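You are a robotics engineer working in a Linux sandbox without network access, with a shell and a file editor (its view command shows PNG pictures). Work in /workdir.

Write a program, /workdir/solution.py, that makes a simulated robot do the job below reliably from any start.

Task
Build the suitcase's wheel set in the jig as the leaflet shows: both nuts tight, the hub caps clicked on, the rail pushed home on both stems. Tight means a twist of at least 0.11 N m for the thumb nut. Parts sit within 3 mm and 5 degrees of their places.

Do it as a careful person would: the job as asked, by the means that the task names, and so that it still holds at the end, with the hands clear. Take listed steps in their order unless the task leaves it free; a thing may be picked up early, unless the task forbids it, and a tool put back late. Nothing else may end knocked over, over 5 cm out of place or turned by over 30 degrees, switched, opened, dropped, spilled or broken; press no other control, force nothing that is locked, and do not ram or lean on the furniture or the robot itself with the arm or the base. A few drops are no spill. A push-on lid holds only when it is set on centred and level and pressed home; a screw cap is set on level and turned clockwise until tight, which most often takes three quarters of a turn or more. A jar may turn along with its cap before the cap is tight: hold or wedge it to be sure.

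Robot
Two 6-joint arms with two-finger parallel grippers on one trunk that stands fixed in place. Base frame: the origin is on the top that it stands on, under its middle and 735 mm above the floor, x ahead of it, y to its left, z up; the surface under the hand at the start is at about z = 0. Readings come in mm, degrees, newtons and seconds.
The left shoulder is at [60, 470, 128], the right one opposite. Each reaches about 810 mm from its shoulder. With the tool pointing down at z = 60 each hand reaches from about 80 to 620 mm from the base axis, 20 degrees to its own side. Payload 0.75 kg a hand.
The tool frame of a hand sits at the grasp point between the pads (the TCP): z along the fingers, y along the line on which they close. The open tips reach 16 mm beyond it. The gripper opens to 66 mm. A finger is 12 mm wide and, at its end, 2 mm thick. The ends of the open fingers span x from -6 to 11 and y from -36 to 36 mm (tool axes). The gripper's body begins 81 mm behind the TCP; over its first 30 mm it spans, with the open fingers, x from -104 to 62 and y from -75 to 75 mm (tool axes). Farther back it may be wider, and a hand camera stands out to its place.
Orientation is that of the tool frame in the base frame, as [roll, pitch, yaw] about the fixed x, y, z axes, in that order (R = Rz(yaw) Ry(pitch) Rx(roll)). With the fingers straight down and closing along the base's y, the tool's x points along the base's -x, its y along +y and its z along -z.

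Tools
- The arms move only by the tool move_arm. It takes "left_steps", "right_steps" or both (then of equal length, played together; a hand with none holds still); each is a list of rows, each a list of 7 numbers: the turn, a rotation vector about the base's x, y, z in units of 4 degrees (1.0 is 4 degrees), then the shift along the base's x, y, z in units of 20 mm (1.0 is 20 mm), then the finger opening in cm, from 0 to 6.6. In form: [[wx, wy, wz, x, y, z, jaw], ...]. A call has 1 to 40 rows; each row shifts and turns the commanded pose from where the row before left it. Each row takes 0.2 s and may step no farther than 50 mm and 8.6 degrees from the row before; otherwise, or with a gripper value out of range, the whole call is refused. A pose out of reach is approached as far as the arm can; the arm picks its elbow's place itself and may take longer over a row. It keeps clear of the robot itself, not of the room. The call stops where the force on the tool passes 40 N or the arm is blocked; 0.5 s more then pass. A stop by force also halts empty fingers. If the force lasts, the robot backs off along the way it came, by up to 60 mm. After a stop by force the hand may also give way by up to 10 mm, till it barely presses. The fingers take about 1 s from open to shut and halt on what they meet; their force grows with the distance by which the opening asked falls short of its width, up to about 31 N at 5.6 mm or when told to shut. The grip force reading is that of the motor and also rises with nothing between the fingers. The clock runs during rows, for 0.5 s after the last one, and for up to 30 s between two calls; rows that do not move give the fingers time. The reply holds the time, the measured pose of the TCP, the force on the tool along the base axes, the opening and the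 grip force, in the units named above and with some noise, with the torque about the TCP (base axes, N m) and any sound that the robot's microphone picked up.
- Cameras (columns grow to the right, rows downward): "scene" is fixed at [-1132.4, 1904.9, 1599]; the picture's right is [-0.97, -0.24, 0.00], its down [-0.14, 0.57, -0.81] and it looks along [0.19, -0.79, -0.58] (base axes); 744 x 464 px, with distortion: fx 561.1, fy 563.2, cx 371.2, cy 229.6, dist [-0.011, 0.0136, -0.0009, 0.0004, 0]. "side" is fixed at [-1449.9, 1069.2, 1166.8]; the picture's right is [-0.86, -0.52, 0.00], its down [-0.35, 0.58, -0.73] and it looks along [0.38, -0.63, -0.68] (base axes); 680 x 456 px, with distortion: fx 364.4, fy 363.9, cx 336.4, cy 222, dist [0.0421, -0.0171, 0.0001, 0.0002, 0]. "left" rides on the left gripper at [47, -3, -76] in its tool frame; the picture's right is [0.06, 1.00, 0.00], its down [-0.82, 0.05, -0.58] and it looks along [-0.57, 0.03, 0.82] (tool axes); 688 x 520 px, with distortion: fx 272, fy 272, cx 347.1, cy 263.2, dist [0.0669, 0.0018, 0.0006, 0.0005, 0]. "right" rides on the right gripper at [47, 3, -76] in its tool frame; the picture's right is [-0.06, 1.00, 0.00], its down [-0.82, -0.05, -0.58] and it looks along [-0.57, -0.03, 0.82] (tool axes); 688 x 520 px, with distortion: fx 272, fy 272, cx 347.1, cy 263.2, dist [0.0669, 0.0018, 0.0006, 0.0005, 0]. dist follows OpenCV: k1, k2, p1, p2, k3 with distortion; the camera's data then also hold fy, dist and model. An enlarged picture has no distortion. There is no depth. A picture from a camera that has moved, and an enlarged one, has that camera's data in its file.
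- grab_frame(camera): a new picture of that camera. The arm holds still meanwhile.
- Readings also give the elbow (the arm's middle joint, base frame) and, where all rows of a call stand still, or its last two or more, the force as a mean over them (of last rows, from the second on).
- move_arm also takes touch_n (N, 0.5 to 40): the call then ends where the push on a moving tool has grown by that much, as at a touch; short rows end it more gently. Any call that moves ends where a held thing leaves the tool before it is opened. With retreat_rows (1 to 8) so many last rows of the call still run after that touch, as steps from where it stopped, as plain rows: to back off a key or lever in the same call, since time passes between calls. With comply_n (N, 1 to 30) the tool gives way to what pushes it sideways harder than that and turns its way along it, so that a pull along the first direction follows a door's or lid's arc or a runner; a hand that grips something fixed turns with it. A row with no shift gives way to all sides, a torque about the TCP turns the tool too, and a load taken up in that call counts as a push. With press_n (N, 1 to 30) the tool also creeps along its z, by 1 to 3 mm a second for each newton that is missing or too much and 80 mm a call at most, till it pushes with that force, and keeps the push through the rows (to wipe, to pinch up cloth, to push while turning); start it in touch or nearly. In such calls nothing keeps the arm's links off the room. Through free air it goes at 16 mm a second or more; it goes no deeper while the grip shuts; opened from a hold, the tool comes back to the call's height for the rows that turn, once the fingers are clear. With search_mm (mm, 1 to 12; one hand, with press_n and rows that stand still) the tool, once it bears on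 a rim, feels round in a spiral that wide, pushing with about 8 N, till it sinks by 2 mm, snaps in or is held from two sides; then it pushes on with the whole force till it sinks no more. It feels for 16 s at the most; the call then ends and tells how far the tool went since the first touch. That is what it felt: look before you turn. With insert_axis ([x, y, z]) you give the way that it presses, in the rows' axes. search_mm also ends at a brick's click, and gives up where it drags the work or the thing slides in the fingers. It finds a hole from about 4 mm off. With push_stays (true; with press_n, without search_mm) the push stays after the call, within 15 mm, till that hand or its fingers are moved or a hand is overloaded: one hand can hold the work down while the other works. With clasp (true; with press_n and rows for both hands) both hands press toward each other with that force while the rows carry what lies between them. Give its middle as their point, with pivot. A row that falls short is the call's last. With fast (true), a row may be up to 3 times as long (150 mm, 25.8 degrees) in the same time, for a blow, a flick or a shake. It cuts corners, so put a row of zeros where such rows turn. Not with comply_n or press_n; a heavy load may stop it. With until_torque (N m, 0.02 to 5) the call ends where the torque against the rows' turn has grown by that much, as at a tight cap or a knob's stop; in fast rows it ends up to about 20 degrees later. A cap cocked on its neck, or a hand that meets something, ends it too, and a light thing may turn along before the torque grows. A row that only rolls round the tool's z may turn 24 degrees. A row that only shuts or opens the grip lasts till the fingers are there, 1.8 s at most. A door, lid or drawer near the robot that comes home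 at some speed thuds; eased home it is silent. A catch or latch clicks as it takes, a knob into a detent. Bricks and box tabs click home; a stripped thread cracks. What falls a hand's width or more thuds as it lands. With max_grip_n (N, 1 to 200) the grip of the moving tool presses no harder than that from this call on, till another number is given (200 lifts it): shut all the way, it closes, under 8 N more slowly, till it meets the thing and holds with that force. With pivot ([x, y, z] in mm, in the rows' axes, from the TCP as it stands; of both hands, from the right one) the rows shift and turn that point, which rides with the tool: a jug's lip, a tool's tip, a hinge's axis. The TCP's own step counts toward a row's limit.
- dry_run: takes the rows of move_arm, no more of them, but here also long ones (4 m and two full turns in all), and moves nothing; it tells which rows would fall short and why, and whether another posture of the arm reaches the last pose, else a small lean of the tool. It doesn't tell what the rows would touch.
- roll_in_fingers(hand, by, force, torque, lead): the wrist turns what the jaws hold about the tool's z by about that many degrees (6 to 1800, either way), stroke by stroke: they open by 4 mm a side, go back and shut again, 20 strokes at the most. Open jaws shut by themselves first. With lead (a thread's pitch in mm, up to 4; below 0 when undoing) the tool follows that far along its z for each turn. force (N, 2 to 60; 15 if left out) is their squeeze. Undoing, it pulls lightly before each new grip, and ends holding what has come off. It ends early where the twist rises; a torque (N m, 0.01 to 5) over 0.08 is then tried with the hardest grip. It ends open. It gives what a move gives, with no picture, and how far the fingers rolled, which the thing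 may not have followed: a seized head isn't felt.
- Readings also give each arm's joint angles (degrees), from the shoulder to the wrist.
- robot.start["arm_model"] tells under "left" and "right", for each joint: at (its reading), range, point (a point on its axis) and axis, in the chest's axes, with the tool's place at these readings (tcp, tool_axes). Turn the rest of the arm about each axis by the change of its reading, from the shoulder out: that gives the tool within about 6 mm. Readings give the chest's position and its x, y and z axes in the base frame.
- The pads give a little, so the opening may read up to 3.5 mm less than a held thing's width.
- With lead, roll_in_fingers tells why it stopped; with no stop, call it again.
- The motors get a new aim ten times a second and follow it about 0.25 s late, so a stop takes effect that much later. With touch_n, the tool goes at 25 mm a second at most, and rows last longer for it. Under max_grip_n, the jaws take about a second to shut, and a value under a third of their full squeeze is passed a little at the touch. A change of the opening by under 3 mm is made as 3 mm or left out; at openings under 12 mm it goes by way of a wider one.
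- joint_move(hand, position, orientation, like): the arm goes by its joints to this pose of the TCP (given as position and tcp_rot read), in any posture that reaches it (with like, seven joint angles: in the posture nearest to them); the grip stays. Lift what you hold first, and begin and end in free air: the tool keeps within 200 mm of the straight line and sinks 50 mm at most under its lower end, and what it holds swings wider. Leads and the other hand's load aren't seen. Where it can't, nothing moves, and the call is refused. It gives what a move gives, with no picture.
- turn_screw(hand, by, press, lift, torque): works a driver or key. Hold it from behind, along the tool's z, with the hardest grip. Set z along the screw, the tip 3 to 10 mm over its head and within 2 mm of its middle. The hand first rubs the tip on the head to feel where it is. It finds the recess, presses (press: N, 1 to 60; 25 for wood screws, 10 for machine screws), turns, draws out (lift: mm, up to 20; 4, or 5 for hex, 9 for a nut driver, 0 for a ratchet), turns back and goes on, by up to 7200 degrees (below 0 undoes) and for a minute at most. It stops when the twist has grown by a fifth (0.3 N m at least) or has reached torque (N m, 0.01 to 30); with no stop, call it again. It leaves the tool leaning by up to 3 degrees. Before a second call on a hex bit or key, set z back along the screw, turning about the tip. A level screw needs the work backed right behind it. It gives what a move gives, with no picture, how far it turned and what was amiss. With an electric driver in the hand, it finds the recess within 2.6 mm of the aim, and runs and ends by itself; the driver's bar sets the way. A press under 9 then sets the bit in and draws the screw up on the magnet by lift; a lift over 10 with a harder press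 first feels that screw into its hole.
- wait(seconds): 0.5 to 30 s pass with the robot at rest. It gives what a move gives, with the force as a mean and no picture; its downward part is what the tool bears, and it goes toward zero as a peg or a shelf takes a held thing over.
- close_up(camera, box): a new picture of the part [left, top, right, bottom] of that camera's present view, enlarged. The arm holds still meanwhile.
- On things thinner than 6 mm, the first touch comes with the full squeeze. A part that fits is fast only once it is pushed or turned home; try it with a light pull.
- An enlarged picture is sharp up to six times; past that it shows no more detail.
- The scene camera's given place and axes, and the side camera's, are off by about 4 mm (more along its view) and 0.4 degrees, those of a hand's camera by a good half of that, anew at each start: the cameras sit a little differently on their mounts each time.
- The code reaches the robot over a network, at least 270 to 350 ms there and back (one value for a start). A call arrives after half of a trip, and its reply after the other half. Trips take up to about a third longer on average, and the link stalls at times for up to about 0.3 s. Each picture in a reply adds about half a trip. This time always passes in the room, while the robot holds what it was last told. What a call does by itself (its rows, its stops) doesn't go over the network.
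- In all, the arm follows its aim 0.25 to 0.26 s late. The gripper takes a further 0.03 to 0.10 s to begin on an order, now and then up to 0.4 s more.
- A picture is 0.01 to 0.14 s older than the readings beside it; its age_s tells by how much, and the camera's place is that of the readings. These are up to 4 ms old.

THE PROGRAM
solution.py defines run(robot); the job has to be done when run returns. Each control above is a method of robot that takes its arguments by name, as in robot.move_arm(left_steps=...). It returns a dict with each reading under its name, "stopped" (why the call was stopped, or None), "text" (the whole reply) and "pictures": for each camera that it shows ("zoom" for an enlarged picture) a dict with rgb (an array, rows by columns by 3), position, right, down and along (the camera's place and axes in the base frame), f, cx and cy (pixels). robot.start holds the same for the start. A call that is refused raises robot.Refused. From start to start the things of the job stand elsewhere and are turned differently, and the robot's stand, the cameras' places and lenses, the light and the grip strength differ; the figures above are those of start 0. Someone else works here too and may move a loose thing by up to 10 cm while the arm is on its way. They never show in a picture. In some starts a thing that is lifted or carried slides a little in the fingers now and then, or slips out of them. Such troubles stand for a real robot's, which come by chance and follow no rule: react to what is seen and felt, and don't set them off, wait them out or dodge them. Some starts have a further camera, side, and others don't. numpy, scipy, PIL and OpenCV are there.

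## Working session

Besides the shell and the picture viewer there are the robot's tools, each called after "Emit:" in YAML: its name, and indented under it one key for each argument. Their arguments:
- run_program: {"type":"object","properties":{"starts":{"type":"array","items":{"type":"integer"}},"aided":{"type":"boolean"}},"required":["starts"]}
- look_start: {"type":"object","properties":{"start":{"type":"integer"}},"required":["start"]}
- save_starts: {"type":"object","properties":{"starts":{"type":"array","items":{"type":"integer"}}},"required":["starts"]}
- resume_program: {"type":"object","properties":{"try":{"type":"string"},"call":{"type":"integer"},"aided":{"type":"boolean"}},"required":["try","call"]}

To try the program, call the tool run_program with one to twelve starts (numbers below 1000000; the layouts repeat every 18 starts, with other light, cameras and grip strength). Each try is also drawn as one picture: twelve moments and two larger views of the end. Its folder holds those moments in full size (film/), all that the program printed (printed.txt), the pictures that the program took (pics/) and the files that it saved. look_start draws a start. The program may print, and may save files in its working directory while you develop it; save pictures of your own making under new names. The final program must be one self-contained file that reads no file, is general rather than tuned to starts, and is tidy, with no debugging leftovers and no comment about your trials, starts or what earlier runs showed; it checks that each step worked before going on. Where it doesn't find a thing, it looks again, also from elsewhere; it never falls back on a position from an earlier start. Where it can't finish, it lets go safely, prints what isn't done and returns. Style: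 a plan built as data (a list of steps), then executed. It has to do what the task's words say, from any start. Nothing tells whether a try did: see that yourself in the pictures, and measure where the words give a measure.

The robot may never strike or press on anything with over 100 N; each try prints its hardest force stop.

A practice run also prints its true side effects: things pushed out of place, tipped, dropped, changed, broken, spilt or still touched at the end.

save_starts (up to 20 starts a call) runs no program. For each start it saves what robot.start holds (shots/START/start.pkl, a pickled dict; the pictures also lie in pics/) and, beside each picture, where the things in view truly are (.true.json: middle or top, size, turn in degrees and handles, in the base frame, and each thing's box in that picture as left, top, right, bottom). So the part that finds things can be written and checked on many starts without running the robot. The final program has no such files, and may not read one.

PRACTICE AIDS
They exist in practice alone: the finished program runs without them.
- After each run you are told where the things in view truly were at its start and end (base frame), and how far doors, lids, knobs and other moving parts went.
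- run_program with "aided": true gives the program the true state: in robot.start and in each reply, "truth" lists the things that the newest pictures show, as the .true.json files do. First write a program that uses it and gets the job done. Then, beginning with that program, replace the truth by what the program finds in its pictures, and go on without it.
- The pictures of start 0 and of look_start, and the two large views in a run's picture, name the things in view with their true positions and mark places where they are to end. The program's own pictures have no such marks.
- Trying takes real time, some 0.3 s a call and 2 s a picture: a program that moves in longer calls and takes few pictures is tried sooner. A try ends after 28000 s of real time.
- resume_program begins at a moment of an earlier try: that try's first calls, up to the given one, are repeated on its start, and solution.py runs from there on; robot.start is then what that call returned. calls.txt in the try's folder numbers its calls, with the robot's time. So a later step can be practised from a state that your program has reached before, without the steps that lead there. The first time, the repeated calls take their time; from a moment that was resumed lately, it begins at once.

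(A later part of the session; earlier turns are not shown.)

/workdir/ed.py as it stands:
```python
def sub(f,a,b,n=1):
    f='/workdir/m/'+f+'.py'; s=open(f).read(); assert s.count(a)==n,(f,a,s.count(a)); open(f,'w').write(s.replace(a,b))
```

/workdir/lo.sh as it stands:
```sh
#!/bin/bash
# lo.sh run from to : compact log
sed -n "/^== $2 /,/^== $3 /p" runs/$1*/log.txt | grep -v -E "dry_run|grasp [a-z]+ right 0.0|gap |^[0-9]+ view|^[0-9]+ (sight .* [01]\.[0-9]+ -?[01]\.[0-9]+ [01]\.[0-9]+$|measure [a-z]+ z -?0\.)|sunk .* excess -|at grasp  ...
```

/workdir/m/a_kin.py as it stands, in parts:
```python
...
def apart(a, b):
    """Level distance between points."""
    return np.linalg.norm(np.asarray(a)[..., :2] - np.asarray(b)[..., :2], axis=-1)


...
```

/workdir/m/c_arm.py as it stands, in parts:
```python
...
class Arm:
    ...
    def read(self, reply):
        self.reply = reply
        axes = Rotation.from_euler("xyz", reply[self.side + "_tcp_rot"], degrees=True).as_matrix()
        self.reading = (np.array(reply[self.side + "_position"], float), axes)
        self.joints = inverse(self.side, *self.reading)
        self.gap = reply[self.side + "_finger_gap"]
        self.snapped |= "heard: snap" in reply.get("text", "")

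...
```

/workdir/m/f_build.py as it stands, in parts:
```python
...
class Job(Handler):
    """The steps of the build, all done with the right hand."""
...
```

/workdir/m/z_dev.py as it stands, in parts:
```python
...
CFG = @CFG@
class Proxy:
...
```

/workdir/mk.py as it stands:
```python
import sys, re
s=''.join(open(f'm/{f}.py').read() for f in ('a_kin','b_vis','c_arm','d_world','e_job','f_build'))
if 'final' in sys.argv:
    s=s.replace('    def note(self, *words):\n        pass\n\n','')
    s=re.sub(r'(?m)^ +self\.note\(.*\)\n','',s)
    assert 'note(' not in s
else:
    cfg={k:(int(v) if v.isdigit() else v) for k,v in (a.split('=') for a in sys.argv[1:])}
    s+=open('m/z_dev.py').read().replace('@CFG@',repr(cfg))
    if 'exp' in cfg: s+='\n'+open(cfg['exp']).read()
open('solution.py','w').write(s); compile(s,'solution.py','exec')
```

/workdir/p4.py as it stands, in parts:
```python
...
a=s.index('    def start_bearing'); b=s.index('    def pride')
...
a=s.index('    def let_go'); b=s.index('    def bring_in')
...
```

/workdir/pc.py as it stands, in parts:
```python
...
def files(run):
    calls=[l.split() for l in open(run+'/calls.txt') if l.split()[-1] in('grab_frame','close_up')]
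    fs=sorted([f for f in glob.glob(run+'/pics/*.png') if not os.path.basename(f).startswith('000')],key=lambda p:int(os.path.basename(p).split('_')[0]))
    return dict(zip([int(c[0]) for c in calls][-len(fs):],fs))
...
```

View /workdir/runs/049_start200/film.png

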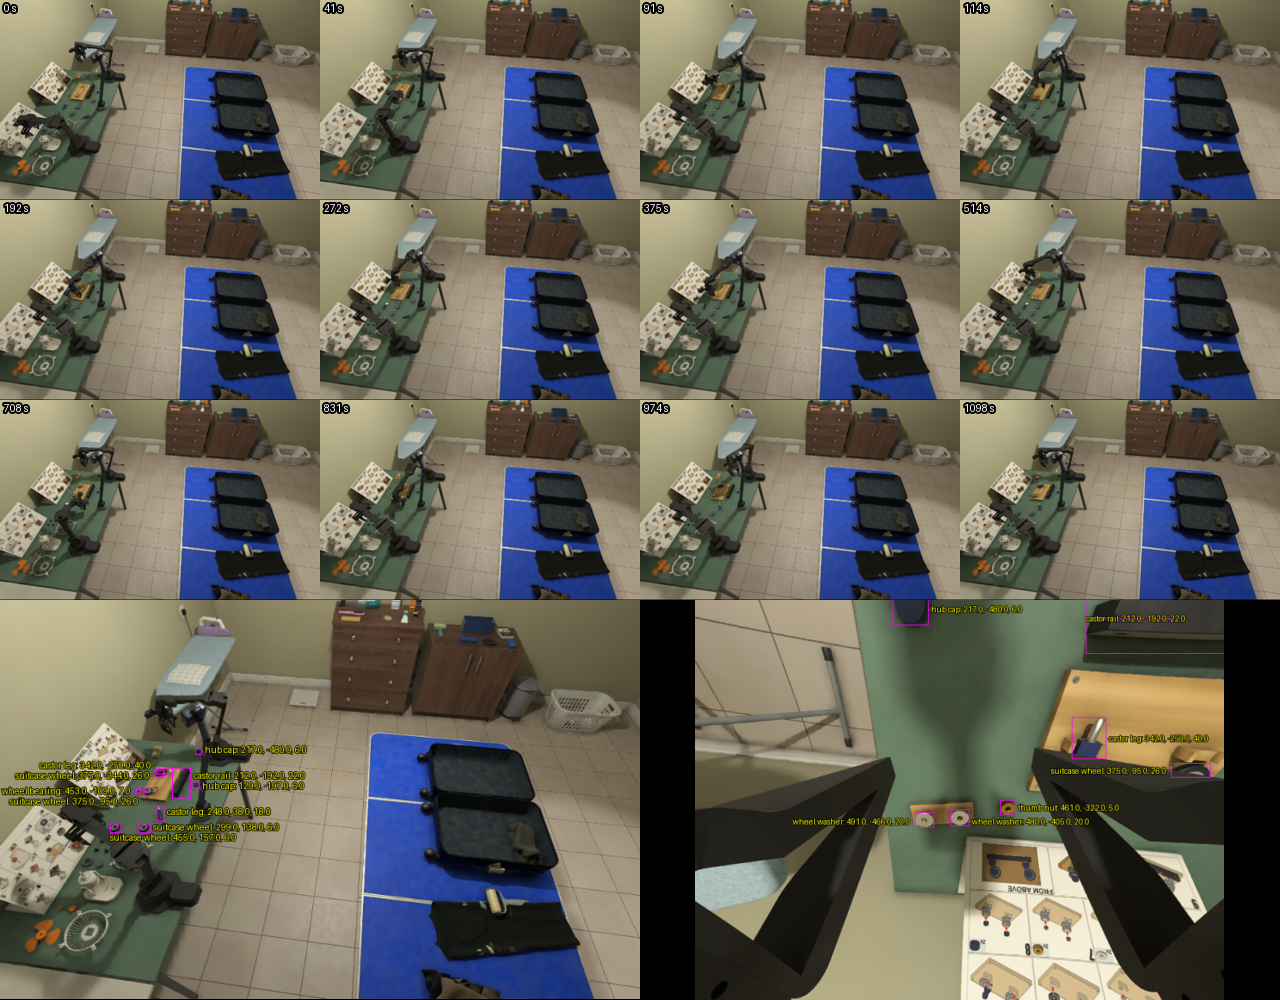

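```bash
cd /workdir; cat pc.py; for s in 200 201 208; do echo == $s; ls runs/049_start$s/pics | grep png | tail -42 | tr '\n' ' '; echo; done; grep -h "left the tool" runs/04[45]*/log.txt runs/03*/log.txt | wc -l
```

```text
"""python pc.py RUNDIR cols gain call call ... -> v/a.png"""
import sys,glob,os,cv2,numpy as np
def files(run):
    calls=[l.split() for l in open(run+'/calls.txt') if l.split()[-1] in('grab_frame','close_up')]
    fs=sorted([f for f in glob.glob(run+'/pics/*.png') if not os.path.basename(f).startswith('000')],key=lambda p:int(os.path.basename(p).split('_')[0]))
    return dict(zip([int(c[0]) for c in calls][-len(fs):],fs))
if __name__=='__main__':
    cols,gain=int(sys.argv[2]),float(sys.argv[3]); ims=[]; run=sys.argv[1]; m=files(run)
    for c in sys.argv[4:]:
        if '/' in c: run=c; m=files(run); continue
        k=min(m,key=lambda k:abs(k-int(c))); im=cv2.imread(m[k]); im=cv2.resize(np.clip(im*gain,0,255).astype(np.uint8),(688,520))
        cv2.putText(im,f'{run[-7:]} {k}',(5,25),0,0.8,(0,255,255),2); ims.append(im)
    ims+=[ims[0]*0]*(-len(ims)%cols); out=np.vstack([np.hstack(ims[i:i+cols]) for i in range(0,len(ims),cols)])
    s=min(1,1380/out.shape[1]); os.path.exists('v/a.png') and os.remove('v/a.png'); cv2.imwrite('v/a.png',cv2.resize(out,None,fx=s,fy=s,interpolation=cv2.INTER_AREA))
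== 200
460_zoom.png 465_left.png 474_zoom.png 489_right.png 497_zoom.png 505_right.png 508_right.png 510_right.png 514_right.png 516_right.png 521_left.png 525_right.png 530_left.png 533_left.png 535_left.png 537_left.png 540_left.png 544_right.png 546_right.png 550_left.png 552_left.png 555_left.png 560_right.png 562_right.png 565_right.png 569_left.png 573_right.png 576_left.png 580_right.png 583_left.png 587_right.png 591_right.png 594_right.png 596_right.png 599_left.png 603_right.png 605_right.png 607_right.png 610_right.png 612_right.png 615_right.png 618_right.png 
== 201
649_right.png 656_zoom.png 663_right.png 666_right.png 669_right.png 671_right.png 674_right.png 676_right.png 679_right.png 681_right.png 684_right.png 686_right.png 689_right.png 691_right.png 694_right.png 697_right.png 700_right.png 703_right.png 706_right.png 709_right.png 714_right.png 716_right.png 718_right.png 721_right.png 724_left.png 727_right.png 731_left.png 734_left.png 738_right.png 742_left.png 745_left.png 748_right.png 752_left.png 756_right.png 759_left.png 763_right.png 767_left.png 770_left.png 773_left.png 776_left.png 778_left.png 780_left.png 
== 208
393_zoom.png 398_zoom.png 410_right.png 414_right.png 416_right.png 419_right.png 422_right.png 425_right.png 433_zoom.png 437_zoom.png 453_zoom.png 455_zoom.png 460_right.png 465_zoom.png 468_zoom.png 485_zoom.png 487_zoom.png 492_right.png 495_right.png 497_right.png 501_right.png 503_right.png 507_right.png 510_right.png 516_zoom.png 520_zoom.png 535_zoom.png 537_zoom.png 542_right.png 545_right.png 547_right.png 551_right.png 553_right.png 557_right.png 560_right.png 566_zoom.png 570_zoom.png 586_zoom.png 591_right.png 601_zoom.png 605_zoom.png 620_zoom.png 
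36
```

```bash
cd /workdir; cat > mo.py <<'E'
"""python mo.py cols gain file file ... -> v/a.png"""
import sys,os,cv2,numpy as np
cols,gain=int(sys.argv[1]),float(sys.argv[2]); ims=[]
for f in sys.argv[3:]:
    im=cv2.resize(np.clip(cv2.imread(f)*gain,0,255).astype(np.uint8),(688,520)); cv2.putText(im,f.replace('runs/','').replace('/pics/',' ')[-28:-4],(5,25),0,0.8,(0,255,255),2); ims.append(im)
ims+=[ims[0]*0]*(-len(ims)%cols); out=np.vstack([np.hstack(ims[i:i+cols]) for i in range(0,len(ims),cols)])
s=min(1,1380/out.shape[1]); os.path.exists('v/a.png') and os.remove('v/a.png'); cv2.imwrite('v/a.png',cv2.resize(out,None,fx=s,fy=s,interpolation=cv2.INTER_AREA))
E
python mo.py 3 1.3 runs/049_start200/pics/{505,508,510}_right.png runs/049_start201/pics/{663,666,669}_right.png runs/049_start208/pics/{398_zoom,410_right,437_zoom,453_zoom,455_zoom,485_zoom}.png
grep -h -B1 -A3 "left the tool" runs/04[45]*/log.txt | grep -E "TILTED|left the tool; the c.*$" | grep -v SETBACK | cut -c1-110 | head -60
```

```text
  #569 move_arm: stopped in row 6 (right hand): the held thing left the tool; the commanded pose is now the me
  #962 move_arm: stopped in row 6 (right hand): the held thing left the tool; the commanded pose is now the me
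  #398 move_arm: stopped in row 6 (left hand): the held thing left the tool; the commanded pose is now the mea
  #896 move_arm: stopped in row 3 (right hand): the held thing left the tool; the commanded pose is now the me
  #817 move_arm: stopped in row 3 (right hand): the held thing left the tool; the commanded pose is now the me
  #711 move_arm: stopped in row 8 (right hand): the held thing left the tool; the commanded pose is now the me
  #959 move_arm: stopped in row 3 (right hand): the held thing left the tool; the commanded pose is now the me
  #805 move_arm: stopped in row 8 (right hand): the held thing left the tool; the commanded pose is now the me
  TILTED 811 nut[162,-157,5]z[0.0,9.0]t180
  #325 move_arm: stopped in row 7 (right hand): the held thing left the tool; the commanded pose is now the me
```

View /workdir/v/a.png

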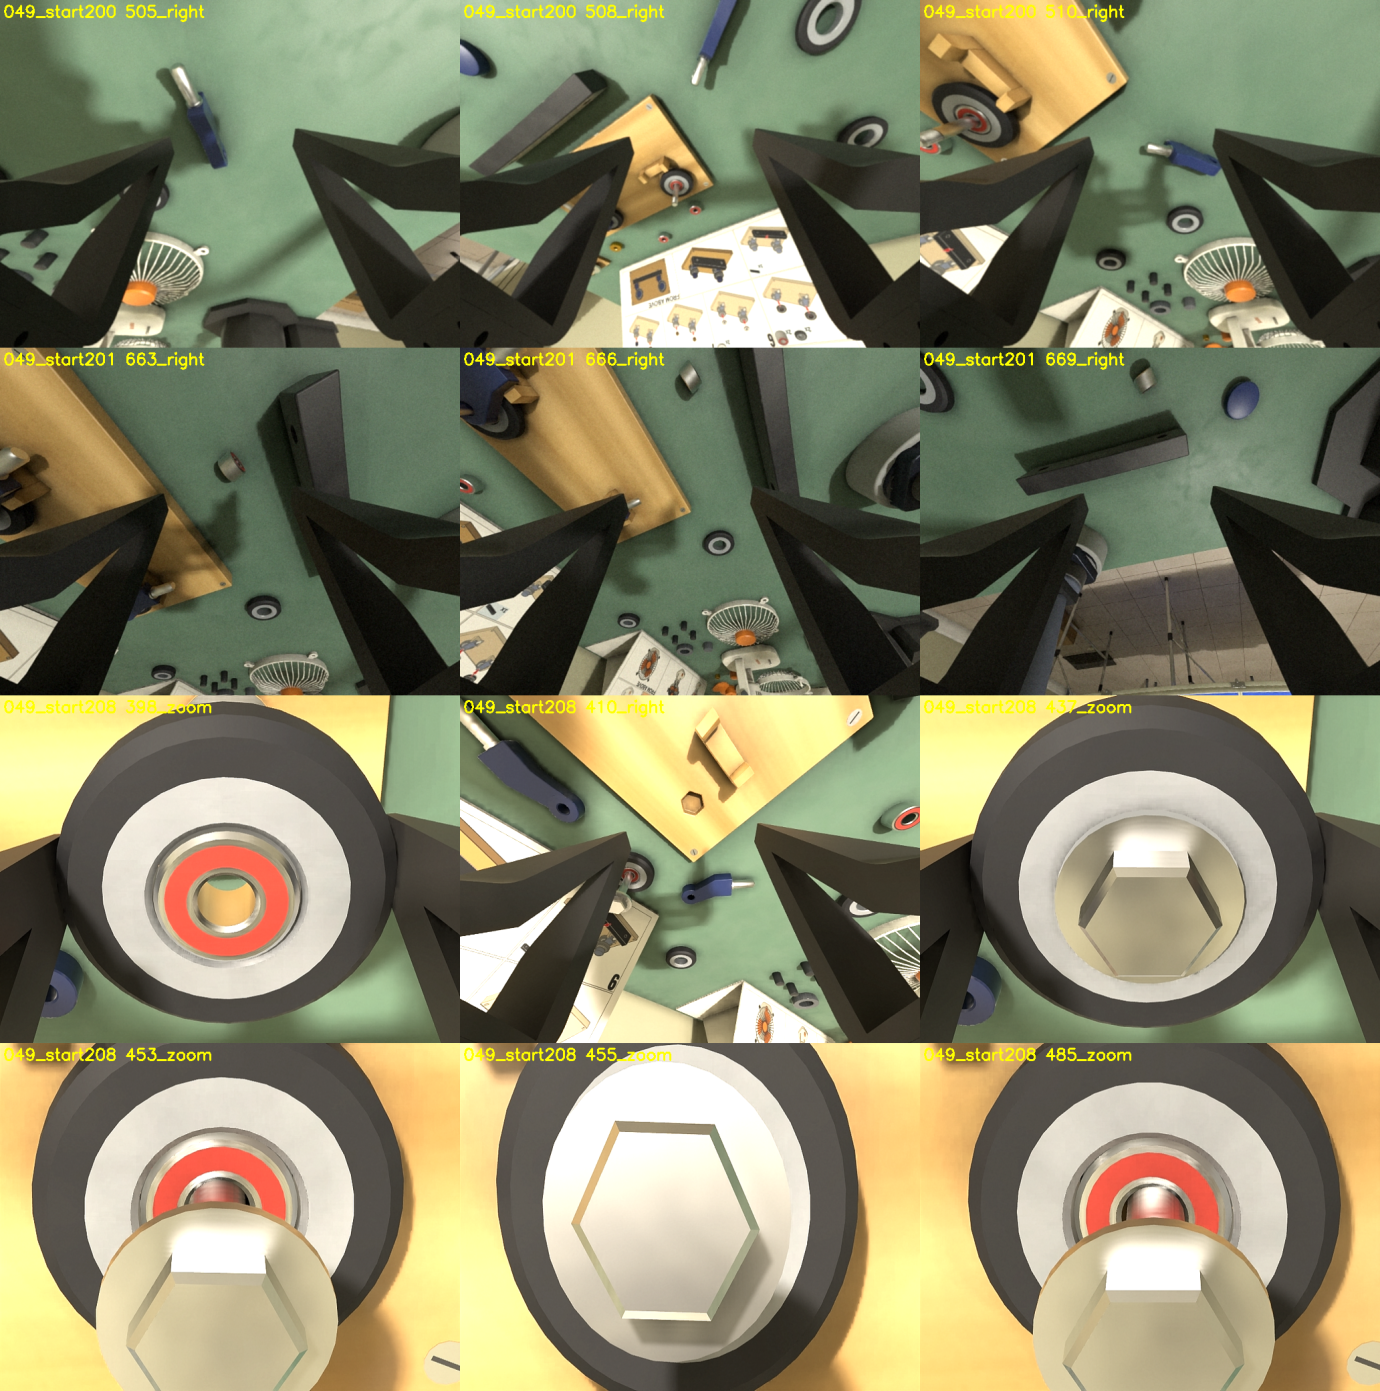

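```bash
cd /workdir; for f in runs/0[0-4]*/log.txt; do awk -v f=$(basename $(dirname $f)) '/^== /{s=$3" "$4" "$5} / grasp /{g=$3} /#.*left the tool/{print f, s, "|", g, $1, $6, $7; n=8} /TILTED/&&n>0{print "      ", $0} {n--}' $f; done | cut -c1-150; ./lo.sh 044_start54 4 5 190 | head -40; ./lo.sh 044_start54 6 7 190 | head -40
```

```text
028_start0 thumb nut 1 | grasp #832 7 (right
028_start0 thumb nut 1 | grasp #912 8 (right
029_start0 thumb nut 1 | grasp #817 4 (right
029_start0 thumb nut 1 | grasp #818 1 (right
033_start19 leg 2 (call | grasp #524 8 (right
033_start22 thumb nut 1 | grasp #757 1 (right
033_start26 lower wheel 1 | grasp #223 10 (right
033_start26 thumb nut 1 | grasp #759 7 (right
035_start23 lower wheel 1 | grasp #296 12 (right
         TILTED 302 axle[385,-224,25]z[6.0,43.0]t95 wheel[293,-202,44]z[7.0,80.0]t90 bearing[294,-201,43]z[29.0,58.0]t88
035_start24 thumb nut 2 | grasp #786 29 (right
035_start24 thumb nut 2 | grasp #880 2 (right
035_start32 lower bearing 2 | wheel #286 6 (right
035_start32 thumb nut 1 | grasp #918 3 (right
044_start46 upper wheel 1 | grasp #569 6 (right
044_start46 thumb nut 2 | grasp #962 6 (right
044_start49 leg 2 (call | grasp #398 6 (left
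044_start49 thumb nut 2 | grasp #896 3 (right
044_start51 thumb nut 1 | grasp #817 3 (right
044_start52 thumb nut 1 | grasp #711 8 (right
044_start53 thumb nut 2 | grasp #959 3 (right
045_start58 thumb nut 2 | grasp #805 8 (right
         TILTED 811 nut[162,-157,5]z[0.0,9.0]t180
045_start68 lower wheel 2 | grasp #325 7 (right
046_start57 upper bearing 1 | grasp #571 9 (right
047_start58 thumb nut 2 | grasp #937 6 (right
         TILTED 943 nut[278,5,5]z[0.0,9.0]t180
== 4 lower wheel 1 (call 220, t 396, cpu 41)
232 measure wheel z 93.34 ([-0.29 -0.2] 0.09 1.00 60.73)
240 engaged [ 1.34 -0.68 -0.74]
241 dipped [ 0.92 -1.28 -4.47]
242 sunk 62.00 excess 0.24 off [-0.63 -1.38 0.01 -0.23 -0.15] [1. 1. 4.]
244 sunk 34.00 excess 1.23 off [-0. -1.17 -0.13 -0.21 -0.21] [1. 2. 3.]
245 sunk 19.50 excess 0.85 off [ 0.15 -0.48 -0.21 -0.27 -0.35] [1. 1. 8.]
252 measure bearing z 20.00 ([ 0.75 -0.28] 0.00 -0.03 0.83 42.07)
254 measure bearing z 20.00 ([ 0.58 -0.29] 0.00 -0.04 1.00 43.14)
    truth wheel[376,-245,26]z[20.0,32.0]t0 bearing[375,-245,27]z[20.0,33.0]t0
254 inspect bearing [ 0.54 -0.27 0.53] 0.00
== 5 lower bearing 2 (call 255, t 447, cpu 41)
== 6 lower wheel 2 (call 336, t 570, cpu 42)
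349 measure wheel z 93.14 ([-0.57 -0.04] 0.00 -0.07 1.00 64.93)
356 engaged [-0.53 -1.03 -0.64]
357 dipped [-0.38 -3.41 -1.81]
  TILTED 361 axle[378,-88,46]z[12.0,80.0]t19
361 measure wheel z 94.12 ([-0.09 -0.25] -0.07 1.00 57.63)
364 engaged [-0.2 0.6 3.75]
365 dipped [0.48 0.96 3.31]
369 measure wheel z 93.00 ([-0.09 -0.14] 0.00 0.08 1.00 57.27)
372 engaged [0.69 0.69 2.87]
373 dipped [1.61 1.31 2.49]
377 measure wheel z 94.25 ([ 0.12 -0.25] 0.00 0.26 0.48 59.85)
377 SETBACK the wheel has tilted in the fingers
378 set down [252.15 15.93 16.91 68.44 -0.12 0.05]
402 measure wheel z 91.97 ([-0.14 -0.12] 0.00 0.13 1.00 56.27)
405 engaged [-0.36 0.29 2.63]
406 dipped [-0.17 -0.14 2.44]
410 measure wheel z 95.85 ([ 0.12 -0.16] 0.29 1.00 57.87)
417 engaged [0.12 0.02 2.39]
418 dipped [0.42 0.45 2.29]
  TILTED 422 axle[378,-88,46]z[12.0,80.0]t20
422 measure wheel z 94.32 ([0.01 0.06] 0.00 0.32 1.00 59.29)
425 engaged [0.83 1.3 1.81]
426 dipped [-0.02 1.11 -6.41]
427 sunk 62.00 excess 0.33 off [ 0.28 0.73 -0.07 0.07 0.08] [2. 2. 2.]
428 sunk 48.00 excess 0.50 off [-0.05 0.69 -0.14 0.04 0.06] [2. 1. 4.]
430 sunk 19.50 excess 3.32 off [-0.32 1. 0.13 0.34 0.01] [0. 0. 6.]
  TILTED 437 axle[428,-92,18]z[-11.0,47.0]t120
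437 measure bearing z 20.00 ([-3.64 0.32] -0.17 1.00 47.59)
439 measure bearing z 20.00 ([-3.23 0.48] -0.20 1.00 44.24)
    truth wheel[372,-94,24]z[18.0,30.0]t0 bearing[372,-94,25]z[18.0,31.0]t0
439 inspect bearing [-3.19 0.36 -1.23] -0.00
== 7 leg 1 (call 440, t 724, cpu 43)
```

```bash
cd /workdir; python - <<'E'
from ed import sub
sub('z_dev','''                job.arm.read(robot.wait(seconds=0.5)) if i != first else None
''','')
sub('z_dev','''    robot = Proxy(robot); job = robot.job = Job(robot); first = 0
''','''    robot = Proxy(robot); first = 0
    if CFG.get('resume'): robot.start = robot._r.wait(seconds=0.5)
    job = robot.job = Job(robot)
''')
sub('z_dev','''            if r.get('truth') and name == 'close_up' and s.job:''','''            if r.get('truth') and name == 'move_arm' and CFG.get('axles'):
                T = r['truth']; T = T.get('things', T) if isinstance(T, dict) else T
                print('    T', s.n, *[f"{t['name'].split()[-1]}{t['centre']}z{t['foot_top_z']}t{t['tilt']}".replace(' ', '') for t in T if 'centre' in t and t['name'].split()[-1] in ('axle', 'wheel') and apart(t['centre'], s.job.arm.pose) < 30], file=s.log)
            if r.get('truth') and name == 'close_up' and s.job:''')
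E
python mk.py last=7; sed -n '/^== 6 /,/^== 7 /p' runs/045_start68/log.txt | cut -c1-160 | head -30;  sed -n '/^== 4 /,/^== 5 /p' runs/035_start23/log.txt | cut -c1-160 | head -20; sed -n 355,375p runs/049_start208/calls.txt | tr '\n' ';'; python - <<'E'
from pc import files
m=files('runs/049_start208'); print([(k,v[-13:]) for k,v in m.items() if 340<k<385])
E
```

```text
== 6 lower wheel 2 (call 315, t 584, cpu 47)
315 grasp wheel right 0.00 [65.44 0. 0. ]
317 sight wheel [274.09 -1.86 0. ] 0.14 0.32 1.00
322 at grasp [ 0.31 0.1 -0.98 -0.01 0.03 -0.04]
323 gap 50.20 [ 0.31 0.19 -1.18 -0.01 0.13 -0.08]
    truth wheel[273,-2,6]z[0.0,12.0]t0 bearing[273,-2,7]z[0.0,13.0]t0
324 measure wheel z 0.00 ([ 0.09 -0.21 0. ] 0.00 0.17 1.00 40.60)
  #325 move_arm: stopped in row 7 (right hand): the held thing left the tool; the commanded pose is now the measured one
325 SETBACK the right arm stopped short: stopped in row 7 (right hand): the held thing left the tool; the commanded pose is now the measured one
329 grasp wheel right 0.00 [65.28 0. 0. ]
331 sight wheel [267.65 -1.6 0. ] 8.20 0.37 1.00
336 at grasp [-0.14 0.75 -0.49 -0.06 0.32 -0.06]
337 gap 50.00 [-0.24 0.75 -0.88 -0.16 0.23 -0.03]
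    truth wheel[266,-1,6]z[0.0,13.0]t1 bearing[266,-2,7]z[0.0,13.0]t0
338 measure wheel z 0.00 ([-0.19 0.07 0. ] -0.00 0.27 1.00 41.16)
    truth wheel[376,-94,99]z[92.0,105.0]t1 bearing[375,-95,99]z[93.0,106.0]t0
341 measure wheel z 93.28 ([-0.39 0.12 0. ] 0.00 0.14 1.00 40.15)
343 engaged [-0.54 -0.45 -2.57]
344 dipped [-0.46 -1.14 -7.05]
345 sunk 62.00 excess -0.95 off [ 0.1 -1.12 0.03 0.22 0.12] [2. 2. 4.]
346 sunk 48.00 excess -1.05 off [-0.35 -1.18 0.07 0.21 0.1 ] [1. 2. 3.]
347 sunk 34.00 excess 0.26 off [ 0.3 -1.14 0.02 0.3 0.09] [1. 2. 4.]
348 sunk 19.50 excess 1.37 off [ 0.06 -1. -0.03 0.28 0.08] [-0. 2. 5.]
    truth wheel[375,-94,26]z[20.0,33.0]t1 bearing[375,-95,27]z[20.0,33.0]t0
355 measure bearing z 20.00 ([ 0.06 -0.62 0. ] 0.00 -0.08 0.83 33.59)
    truth wheel[375,-94,26]z[20.0,33.0]t1 bearing[375,-95,27]z[20.0,33.0]t0
357 measure bearing z 20.00 ([ 0.04 -0.44 0. ] 0.00 -0.10 0.98 34.21)
357 inspect bearing [ 0.03 -0.53 0.08] 0.00
== 7 leg 1 (call 358, t 651, cpu 47)
== 4 lower wheel 1 (call 219, t 409, cpu 49)
  #220 dry_run: every row is in reach
220 grasp wheel right 0.00 [83.59 0. 0. ]
222 sight wheel [104.36 -76.81 0. ] 0.26 0.18 1.00
228 at grasp [-0.15 0.45 0.44 -0.08 0.42 -0.04]
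229 gap 50.00 [-0.15 0.35 0.24 -0.08 0.42 -0.04]
    truth wheel[106,-77,6]z[0.0,12.0]t0 bearing[106,-77,7]z[0.0,13.0]t0
230 measure wheel z 0.00 ([-0.21 0.46 0. ] 0.00 0.22 1.00 46.28)
    truth wheel[375,-245,100]z[94.0,106.0]t0 bearing[374,-245,100]z[94.0,107.0]t0
234 measure wheel z 93.76 ([-0.35 0.11 0. ] 0.00 0.17 1.00 48.50)
237 engaged [-0.36 0.31 1.45]
238 dipped [-1.19 -0.49 -4.72]
239 sunk 62.00 excess 0.82 off [ 0.02 -0.02 0.03 0.13 -0.09] [2. 1. 4.]
240 sunk 48.00 excess 0.52 off [-0.02 -0.15 -0.05 0.15 -0.18] [ 1. -0. 3.]
241 sunk 34.00 excess 1.21 off [ 0.23 0.11 -0.02 0.16 -0.17] [2. 1. 3.]
242 sunk 21.00 excess 1.40 off [ 0.39 0.37 0. 0.17 -0.16] [2. 1. 3.]
    truth wheel[377,-242,30]z[16.0,43.0]t15 bearing[377,-242,30]z[20.0,40.0]t15
  TILTED 247 axle[378,-238,46]z[12.0,80.0]t16 wheel[377,-242,30]z[16.0,43.0]t15 bearing[377,-242,30]z[20.0,40.0]t15
247 measure bearing z 20.00 ([4.22 4.13 0. ] 0.00 0.05 0.35 31.58)
    truth wheel[377,-242,30]z[16.0,43.0]t15 bearing[377,-242,30]z[20.0,40.0]t15
355 660.4 s move_arm;356 662.4 s move_arm;357 664.1 s move_arm;358 665.9 s move_arm;359 667.5 s move_arm;360 668.8 s move_arm;361 670.4 s move_arm;362 672.5 s move_arm;363 673.6 s joint_move;364 676.9 s move_arm;365 677.3 s grab_frame;366 679.4 s move_arm;367 683.5 s move_arm;368 684.0 s grab_frame;369 691.6 s move_arm;370 692.0 s grab_frame;371 693.4 s joint_move;372 697.5 s move_arm;373 697.9 s grab_frame;374 700.3 s move_arm;375 706.4 s move_arm;[(343, '387_right.png'), (349, '/393_zoom.png'), (353, '/398_zoom.png'), (365, '410_right.png'), (368, '414_right.png'), (370, '416_right.png'), (373, '419_right.png'), (376, '422_right.png'), (379, '425_right.png')]
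```

Emit:
run_program:
  starts: [208,209]
  aided: true

```text
start 208: the program ran to its end; ended at 588 s after 295 calls; force stops 0; side effects: fan spinner is still touched; picture: runs/050_start208/film.png
truly, at the start (base frame, mm): wheel axle middle [222.0, -358.0, 31.0], turned -36.0 degrees; wheel bearing middle [250.0, 50.0, 7.0], turned 28.0 degrees; suitcase wheel middle [51.0, -179.0, 6.0], turned 111.0 degrees; suitcase wheel middle [567.0, 81.0, 6.0], turned -108.0 degrees; castor leg middle [458.0, -199.0, 7.0], turned -19.0 degrees; wheel washer middle [304.0, -419.0, 20.0], turned -74.0 degrees; wheel axle middle [476.0, -455.0, 31.0], turned 164.0 degrees; suitcase wheel middle [116.0, 46.0, 6.0], turned 100.0 degrees; wheel bearing middle [21.0, -302.0, 7.0], turned -58.0 degrees; suitcase wheel middle [306.0, 143.0, 6.0], turned 179.0 degrees; castor leg middle [425.0, 3.0, 7.0], turned -129.0 degrees; wheel washer middle [321.0, -479.0, 20.0], turned -74.0 degrees; castor rail middle [225.0, -142.0, 22.0], turned -90.0 degrees; hub cap middle [541.0, -488.0, 6.0], turned -94.0 degrees; thumb nut middle [415.0, -379.0, 5.0], turned -81.0 degrees; hub cap middle [187.0, -488.0, 6.0], turned 167.0 degrees
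truly, at the end (base frame, mm): wheel axle middle [375.0, -244.0, 43.0], turned -94.0 degrees; wheel bearing middle [250.0, 50.0, 7.0], turned 28.0 degrees; suitcase wheel middle [51.0, -179.0, 6.0], turned 111.0 degrees; suitcase wheel middle [567.0, 81.0, 6.0], turned -108.0 degrees; castor leg middle [458.0, -199.0, 7.0], turned -19.0 degrees; wheel washer middle [304.0, -419.0, 20.0], turned -74.0 degrees; wheel axle middle [500.0, -391.0, 9.0], turned 159.0 degrees; suitcase wheel middle [116.0, 46.0, 6.0], turned 100.0 degrees; wheel bearing middle [21.0, -302.0, 7.0], turned -58.0 degrees; suitcase wheel middle [306.0, 143.0, 6.0], turned 179.0 degrees; castor leg middle [425.0, 3.0, 7.0], turned -129.0 degrees; wheel washer middle [321.0, -479.0, 20.0], turned -74.0 degrees; castor rail middle [225.0, -142.0, 22.0], turned -90.0 degrees; hub cap middle [541.0, -488.0, 6.0], turned -94.0 degrees; thumb nut middle [415.0, -379.0, 5.0], turned -81.0 degrees; hub cap middle [187.0, -488.0, 6.0], turned 167.0 degrees
Setback in 'axle 2 in its pocket': the right arm stopped short: stopped in row 7 (right hand): the held thing left the tool; the commanded pose is now the measured one.
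Setback in 'axle 2 in its pocket': the fingers did not get down round the axle.
Setback in 'axle 2 in its pocket': the fingers did not get down round the axle.
Setback in 'axle 2 in its pocket': the axle is not in the fingers.
Setback in 'axle 2 in its pocket': the fingers did not get down round the axle.
Setback in 'axle 2 in its pocket': the fingers did not get down round the axle.
FAILED 2 axle 2 in its pocket Impasse(Setback('the fingers did not get down round the axle'))

start 209: the program ran to its end; ended at 625 s after 381 calls; force stops 0; side effects: none; picture: runs/050_start209/film.png
truly, at the start (base frame, mm): wheel axle middle [506.0, -192.0, 31.0], turned -71.0 degrees; wheel bearing middle [240.0, 160.0, 7.0], turned 147.0 degrees; suitcase wheel middle [176.0, -95.0, 6.0], turned -82.0 degrees; wheel bearing middle [225.0, 31.0, 7.0], turned 10.0 degrees; suitcase wheel middle [110.0, 14.0, 6.0], turned 117.0 degrees; castor leg middle [434.0, -8.0, 7.0], turned -81.0 degrees; wheel washer middle [379.0, -436.0, 20.0], turned -94.0 degrees; wheel axle middle [488.0, -432.0, 31.0], turned 156.0 degrees; wheel bearing middle [468.0, -281.0, 7.0], turned 64.0 degrees; suitcase wheel middle [493.0, 76.0, 6.0], turned 177.0 degrees; wheel bearing middle [291.0, -497.0, 7.0], turned -138.0 degrees; suitcase wheel middle [474.0, 173.0, 6.0], turned -129.0 degrees; castor leg middle [347.0, 75.0, 7.0], turned -50.0 degrees; wheel washer middle [375.0, -498.0, 20.0], turned -94.0 degrees; castor rail middle [79.0, -209.0, 22.0], turned -115.0 degrees; thumb nut middle [196.0, -413.0, 5.0], turned 131.0 degrees
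truly, at the end (base frame, mm): wheel axle middle [375.0, -94.0, 43.0], turned -90.0 degrees; wheel bearing middle [240.0, 160.0, 7.0], turned 147.0 degrees; suitcase wheel middle [376.0, -243.0, 26.0], turned -150.0 degrees; wheel bearing middle [225.0, 31.0, 7.0], turned 10.0 degrees; suitcase wheel middle [375.0, -94.0, 26.0], turned 77.0 degrees; castor leg middle [434.0, -8.0, 7.0], turned -81.0 degrees; wheel washer middle [379.0, -436.0, 20.0], turned -94.0 degrees; wheel axle middle [375.0, -244.0, 43.0], turned 150.0 degrees; wheel bearing middle [375.0, -94.0, 27.0], turned 68.0 degrees; suitcase wheel middle [493.0, 76.0, 6.0], turned 177.0 degrees; wheel bearing middle [375.0, -243.0, 27.0], turned 135.0 degrees; suitcase wheel middle [474.0, 173.0, 6.0], turned -129.0 degrees; castor leg middle [347.0, 75.0, 7.0], turned -50.0 degrees; wheel washer middle [375.0, -498.0, 20.0], turned -94.0 degrees; castor rail middle [124.0, -258.0, 22.0], turned -118.0 degrees; thumb nut middle [196.0, -413.0, 5.0], turned 131.0 degrees
Setback in 'lower wheel 2': the wheel has tilted in the fingers.
DONE
```

```bash
cd /workdir; sed -n '/^== 2 /,$p' runs/050_start208/log.txt | grep -v dry_run | cut -c1-170 | head -70; sed -n '/^== 6 /,$p' runs/050_start209/log.txt | grep -v dry_run | cut -c1-170 | head -30
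```

```text
== 2 axle 2 in its pocket (call 124, t 257, cpu 48)
124 grasp axle right 0.00 [1.05 0. 0. ]
128 sight axle [ 475.3 -462.62 0. ] 0.24 0.23 0.90
133 at grasp [-0.05 -0.47 0.54 -0.21 0.05 -0.35]
134 gap 6.70 [-0.05 -0.47 0.24 -0.21 0.05 -0.35]
    truth axle[476,-455,31]z[0.0,62.0]t0
135 measure axle z -0.00 ([0.3 0.29 0. ] 0.00 0.06 0.52 1.63)
  #136 move_arm: stopped in row 7 (right hand): the held thing left the tool; the commanded pose is now the measured one
136 SETBACK the right arm stopped short: stopped in row 7 (right hand): the held thing left the tool; the commanded pose is now the measured one
139 grasp axle right 0.00 [0.91 0. 0. ]
  TILTED 141 axle[500,-391,9]z[-11.0,29.0]t100
233 sight axle [427.84 379.85 0. ] 844.50 0.53 0.69
233 grasp axle left 22.07 [146.23 0. 0. ]
235 sight axle [422.67 375.56 0. ] 6.72 0.50 1.00
243 at grasp [ 2.17 -0.42 7.77 -0.84 0.51 -1.18]
243 SETBACK the fingers did not get down round the axle
246 grasp axle left 23.74 [145.4 0. 0. ]
248 sight axle [429.79 384.66 0. ] 11.55 0.56 0.88
248 grasp axle left 24.62 [147. 0. 0.]
251 sight axle [429.46 384.12 0. ] 0.64 0.53 0.98
262 at grasp [ 1.59 -0.74 7.49 -0.45 0.26 -0.69]
262 SETBACK the fingers did not get down round the axle
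265 grasp axle left 25.41 [146.91 0. 0. ]
267 sight axle [426.86 381.36 0. ] 3.79 0.51 0.96
271 at grasp [ 0.71 -0.22 0.41 0.04 0.16 -0.32]
272 gap 26.90 [ 0.71 -0.22 0.32 0.04 0.16 -0.32]
272 SETBACK the axle is not in the fingers
274 grasp axle left 26.26 [146.42 0. 0. ]
276 sight axle [427.03 381.07 0. ] 0.34 0.53 0.94
281 at grasp [ 1.14 0.2 5.41 0.5 -0.23 -0.36]
281 SETBACK the fingers did not get down round the axle
284 grasp axle left 26.74 [146.38 0. 0. ]
286 sight axle [426.89 381.73 0. ] 0.68 0.54 0.92
295 at grasp [ 2.45 -0.34 5.55 -0.14 -0.13 -1.04]
295 SETBACK the fingers did not get down round the axle
FAILED Traceback (most recent call last):
  File "solution.py", line 1716, in run
    job.attempt(name, action, arguments)
    ~~~~~~~~~~~^^^^^^^^^^^^^^^^^^^^^^^^^
  File "solution.py", line 1307, in attempt
    raise Impasse(trouble)
<run_path>.Impasse: the fingers did not get down round the axle

== 6 lower wheel 2 (call 304, t 516, cpu 51)
312 grasp wheel right 0.09 [43.42 0. 0. ]
316 sight wheel [116.15 16.95 0. ] 0.14 0.15 1.00
325 at grasp [-0.51 -2.34 -1.35 0.21 -0.72 0.2 ]
326 gap 50.20 [-0.6 -2.34 -1.85 0.21 -0.72 0.2 ]
    truth wheel[112,15,6]z[0.0,12.0]t0 bearing[111,15,7]z[0.0,13.0]t0
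327 measure wheel z 0.01 ([-0.04 0.3 0. ] 0.00 0.10 1.00 47.96)
    truth wheel[375,-93,98]z[90.0,106.0]t3 bearing[375,-93,99]z[91.0,106.0]t3
331 measure wheel z 92.93 ([0.02 0.17 0. ] 0.00 -0.35 0.50 46.43)
331 SETBACK the wheel has tilted in the fingers
332 set down [ 478.35 -177.44 16.98 34.99 -0.37 0.53] -3.49
343 grasp wheel right 0.00 [34.95 0. 0. ]
345 sight wheel [ 479.93 -176.65 0. ] 0.25 0.15 1.00
350 at grasp [ 0.72 0.73 1.04 0.49 0.4 -0.89]
351 gap 50.10 [-0.16 -0.73 -0.51 0.52 -0.19 -0.57]
    truth wheel[477,-174,6]z[0.0,12.0]t0 bearing[477,-174,7]z[0.0,13.0]t0
352 measure wheel z 0.01 ([-0.75 0.05 0. ] -0.00 0.04 1.00 46.41)
    truth wheel[374,-94,100]z[94.0,106.0]t0 bearing[373,-94,100]z[94.0,107.0]t0
355 measure wheel z 94.14 ([-0.09 -0.25 0. ] -0.00 -0.01 1.00 48.00)
363 engaged [-0.26 -0.8 -0.47]
364 dipped [-1.13 -1.82 -3.16]
365 sunk 62.00 excess 0.33 off [-0.68 -0.72 0.01 -0.12 0.19] [1. 2. 4.]
366 sunk 48.00 excess 1.14 off [-0.9 -1.17 0. -0.04 0.16] [-0. 1. 2.]
367 sunk 34.00 excess 0.04 off [-0.49 -0.66 -0.01 -0.07 0.13] [0. 1. 2.]
368 sunk 19.50 excess 1.04 off [-0.38 -0.34 -0.01 0.01 0.1 ] [-1. -1. 4.]
    truth wheel[375,-94,26]z[20.0,32.0]t0 bearing[375,-94,27]z[20.0,33.0]t0
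375 measure bearing z 20.00 ([0.03 0.41 0. ] -0.00 -0.08 0.83 35.46)
    truth wheel[375,-94,26]z[20.0,32.0]t0 bearing[375,-94,27]z[20.0,33.0]t0
377 measure bearing z 20.00 ([0.04 0.31 0. ] 0.00 -0.08 1.00 37.24)
377 inspect bearing [ 0.04 0.36 -0.02] 0.00
```

```bash
cd /workdir; cat > solution.py <<'E'
import numpy as np
def show(robot, tag):
    r = robot.grab_frame(camera="right")
    T = r['truth']; T = T.get('things', T) if isinstance(T, dict) else T
    print(tag, *[f"{t['name'].split()[-1]}{t['centre']}z{t['foot_top_z']}t{t['tilt']}".replace(' ', '') for t in T if 'centre' in t and t['name'].split()[-1] in ('axle', 'wheel', 'bearing') and np.hypot(t['centre'][0]-375, t['centre'][1]+94) < 60])
def run(robot):
    s = robot.start; print({k: s[k] for k in s if k.startswith('right_')})
    show(robot, 'start')
    for i in range(8):
        r = robot.move_arm(right_steps=[[0,0,0,0,0,-0.25,0]])
        print(r['right_position'], r['right_tcp_rot'], r['right_contact_force'], r['right_finger_gap'], r['stopped'])
        show(robot, i)
E
python pc.py runs/050_start208 2 1.2 141 143 146 149
```

```text
(no output)
```

View /workdir/v/a.png

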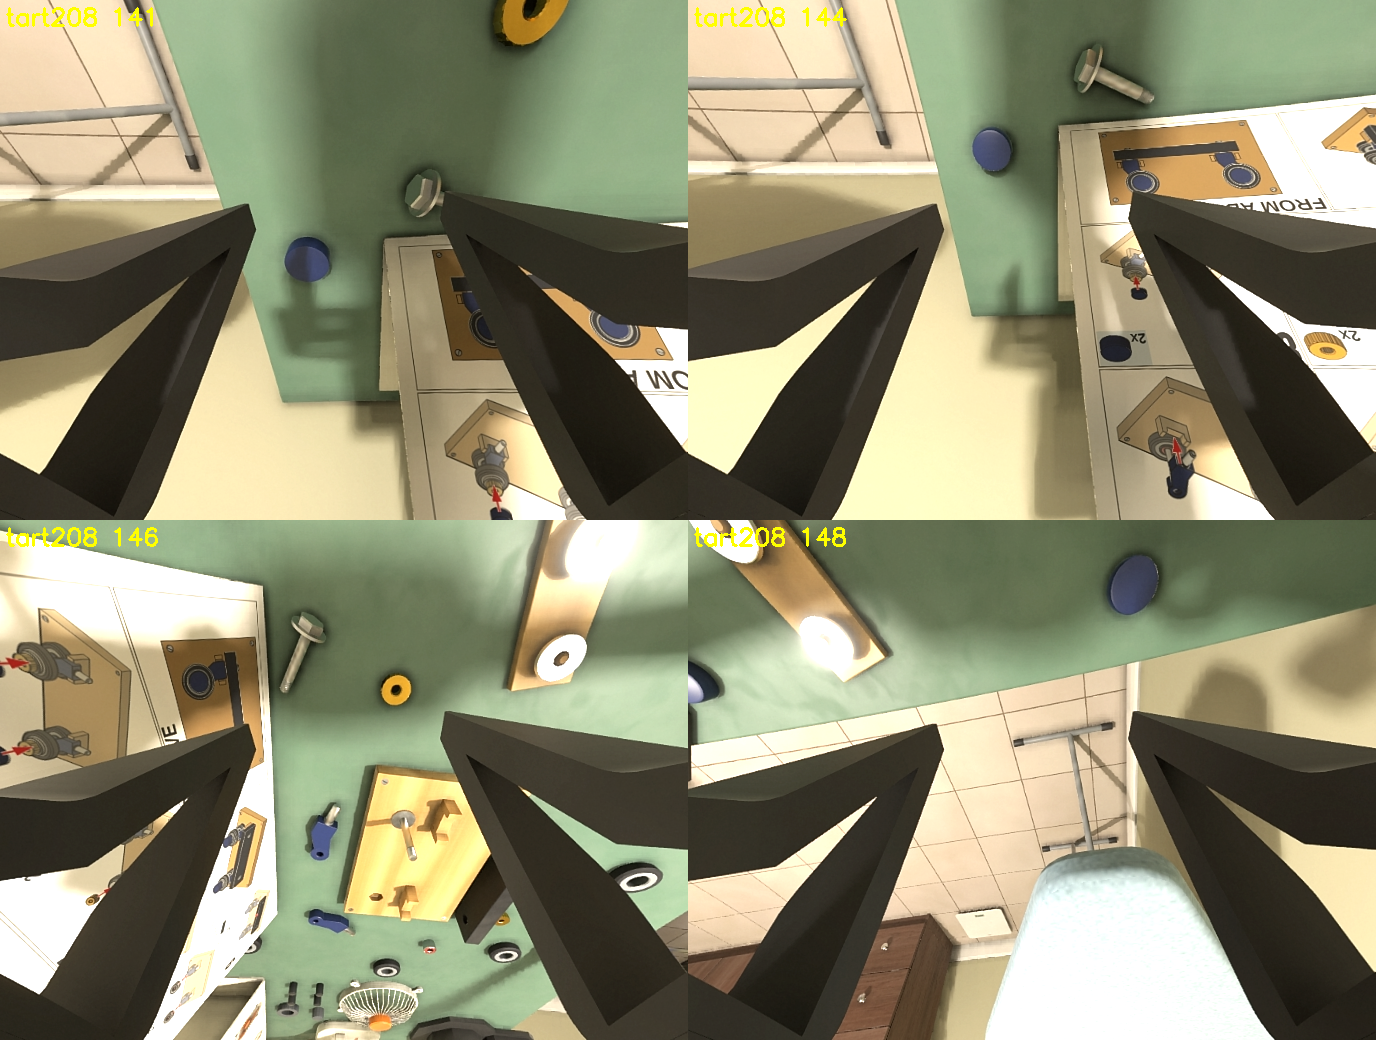

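Emit:
resume_program:
  try: "049_start208"
  call: 356
  aided: true

```text
start 208: the program ran to its end; ended at 676 s after 17 calls; force stops 0; side effects: wheel wheel10 is still touched; picture: runs/051_start208/film.png
truly, at the start (base frame, mm): wheel axle middle [222.0, -358.0, 31.0], turned -36.0 degrees; wheel bearing middle [250.0, 50.0, 7.0], turned 28.0 degrees; suitcase wheel middle [51.0, -179.0, 6.0], turned 111.0 degrees; suitcase wheel middle [567.0, 81.0, 6.0], turned -108.0 degrees; castor leg middle [458.0, -199.0, 7.0], turned -19.0 degrees; wheel washer middle [304.0, -419.0, 20.0], turned -74.0 degrees; wheel axle middle [476.0, -455.0, 31.0], turned 164.0 degrees; suitcase wheel middle [116.0, 46.0, 6.0], turned 100.0 degrees; wheel bearing middle [21.0, -302.0, 7.0], turned -58.0 degrees; suitcase wheel middle [306.0, 143.0, 6.0], turned 179.0 degrees; castor leg middle [425.0, 3.0, 7.0], turned -129.0 degrees; wheel washer middle [321.0, -479.0, 20.0], turned -74.0 degrees; castor rail middle [225.0, -142.0, 22.0], turned -90.0 degrees; hub cap middle [541.0, -488.0, 6.0], turned -94.0 degrees; thumb nut middle [415.0, -379.0, 5.0], turned -81.0 degrees; hub cap middle [187.0, -488.0, 6.0], turned 167.0 degrees
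truly, at the end (base frame, mm): wheel axle middle [375.0, -244.0, 43.0], turned -90.0 degrees; wheel bearing middle [250.0, 50.0, 7.0], turned 28.0 degrees; suitcase wheel middle [376.0, -245.0, 26.0], turned 17.0 degrees; suitcase wheel middle [567.0, 81.0, 6.0], turned -108.0 degrees; castor leg middle [458.0, -199.0, 7.0], turned -19.0 degrees; wheel washer middle [304.0, -419.0, 20.0], turned -74.0 degrees; wheel axle middle [375.0, -94.0, 43.0], turned -148.0 degrees; wheel bearing middle [375.0, -94.0, 33.0], turned 14.0 degrees; suitcase wheel middle [375.0, -95.0, 32.0], turned 16.0 degrees; wheel bearing middle [376.0, -244.0, 28.0], turned -163.0 degrees; suitcase wheel middle [306.0, 143.0, 6.0], turned 179.0 degrees; castor leg middle [425.0, 3.0, 7.0], turned -129.0 degrees; wheel washer middle [321.0, -479.0, 20.0], turned -74.0 degrees; castor rail middle [225.0, -142.0, 22.0], turned -90.0 degrees; hub cap middle [541.0, -488.0, 6.0], turned -94.0 degrees; thumb nut middle [415.0, -379.0, 5.0], turned -81.0 degrees
{'right_position': [374.0, -94.9, 84.4], 'right_tcp_rot': [179.9, -0.7, 178.1], 'right_contact_force': [-0.2, -0.5, 1.6], 'right_mean force': [-0.41, -0.31, 1.97], 'right_wrist_torque': [-0.12, 0.13, 0.03], 'right_finger_gap': 50.4, 'right_finger_force': 25.6, 'right_joint angles': [49.8, 29.6, 0.0, 74.9, 0.7, 75.8, 51.5], 'right_elbow': [189.0, -316.9, 358.9]}
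start axle[375.0,-94.0,43.0]z[12.0,74.0]t1 bearing[374.0,-95.0,73.0]z[66.0,79.0]t1 wheel[374.0,-95.0,72.0]z[66.0,79.0]t1
[374.2, -94.8, 80.8] [179.8, -0.6, 178.0] [0.7, 0.5, 2.0] 50.4 None
0 axle[375.0,-94.0,43.0]z[12.0,74.0]t1 bearing[375.0,-94.0,69.0]z[63.0,76.0]t1 wheel[375.0,-94.0,69.0]z[62.0,75.0]t1
[374.0, -94.5, 75.8] [179.8, -0.6, 178.0] [1.4, 1.1, 3.1] 50.4 None
1 axle[375.0,-94.0,43.0]z[12.0,74.0]t1 bearing[375.0,-95.0,64.0]z[57.0,71.0]t1 wheel[375.0,-95.0,63.0]z[57.0,70.0]t1
[374.2, -95.1, 71.0] [179.8, -0.6, 178.0] [0.7, 1.5, 2.8] 50.4 None
2 axle[375.0,-94.0,43.0]z[12.0,74.0]t0 bearing[374.0,-95.0,59.0]z[53.0,66.0]t1 wheel[375.0,-95.0,59.0]z[52.0,65.0]t1
[374.1, -95.3, 66.0] [179.8, -0.6, 178.0] [0.3, 0.4, 3.5] 50.4 None
3 axle[375.0,-95.0,43.0]z[12.0,74.0]t0 bearing[374.0,-95.0,54.0]z[47.0,61.0]t1 wheel[374.0,-95.0,53.0]z[47.0,60.0]t1
[374.2, -95.1, 60.8] [179.8, -0.7, 178.0] [0.8, 0.9, 2.7] 50.4 None
4 axle[375.0,-95.0,43.0]z[12.0,74.0]t1 bearing[375.0,-95.0,49.0]z[42.0,55.0]t1 wheel[375.0,-95.0,48.0]z[42.0,54.0]t1
[374.5, -94.9, 55.8] [179.8, -0.6, 178.0] [0.8, 1.3, 2.2] 50.4 None
5 axle[375.0,-94.0,43.0]z[12.0,74.0]t0 bearing[375.0,-94.0,44.0]z[38.0,51.0]t1 wheel[375.0,-95.0,44.0]z[37.0,50.0]t1
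[374.7, -94.9, 50.4] [179.8, -0.6, 178.0] [-0.3, 1.9, 2.7] 50.4 None
6 axle[375.0,-94.0,43.0]z[12.0,74.0]t0 bearing[375.0,-95.0,38.0]z[31.0,45.0]t1 wheel[375.0,-95.0,37.0]z[31.0,44.0]t1
[374.7, -95.0, 44.7] [179.8, -0.6, 178.0] [1.1, 1.0, 2.8] 50.4 None
7 axle[375.0,-94.0,43.0]z[12.0,74.0]t0 bearing[375.0,-94.0,33.0]z[26.0,40.0]t1 wheel[375.0,-94.0,33.0]z[26.0,39.0]t1
```

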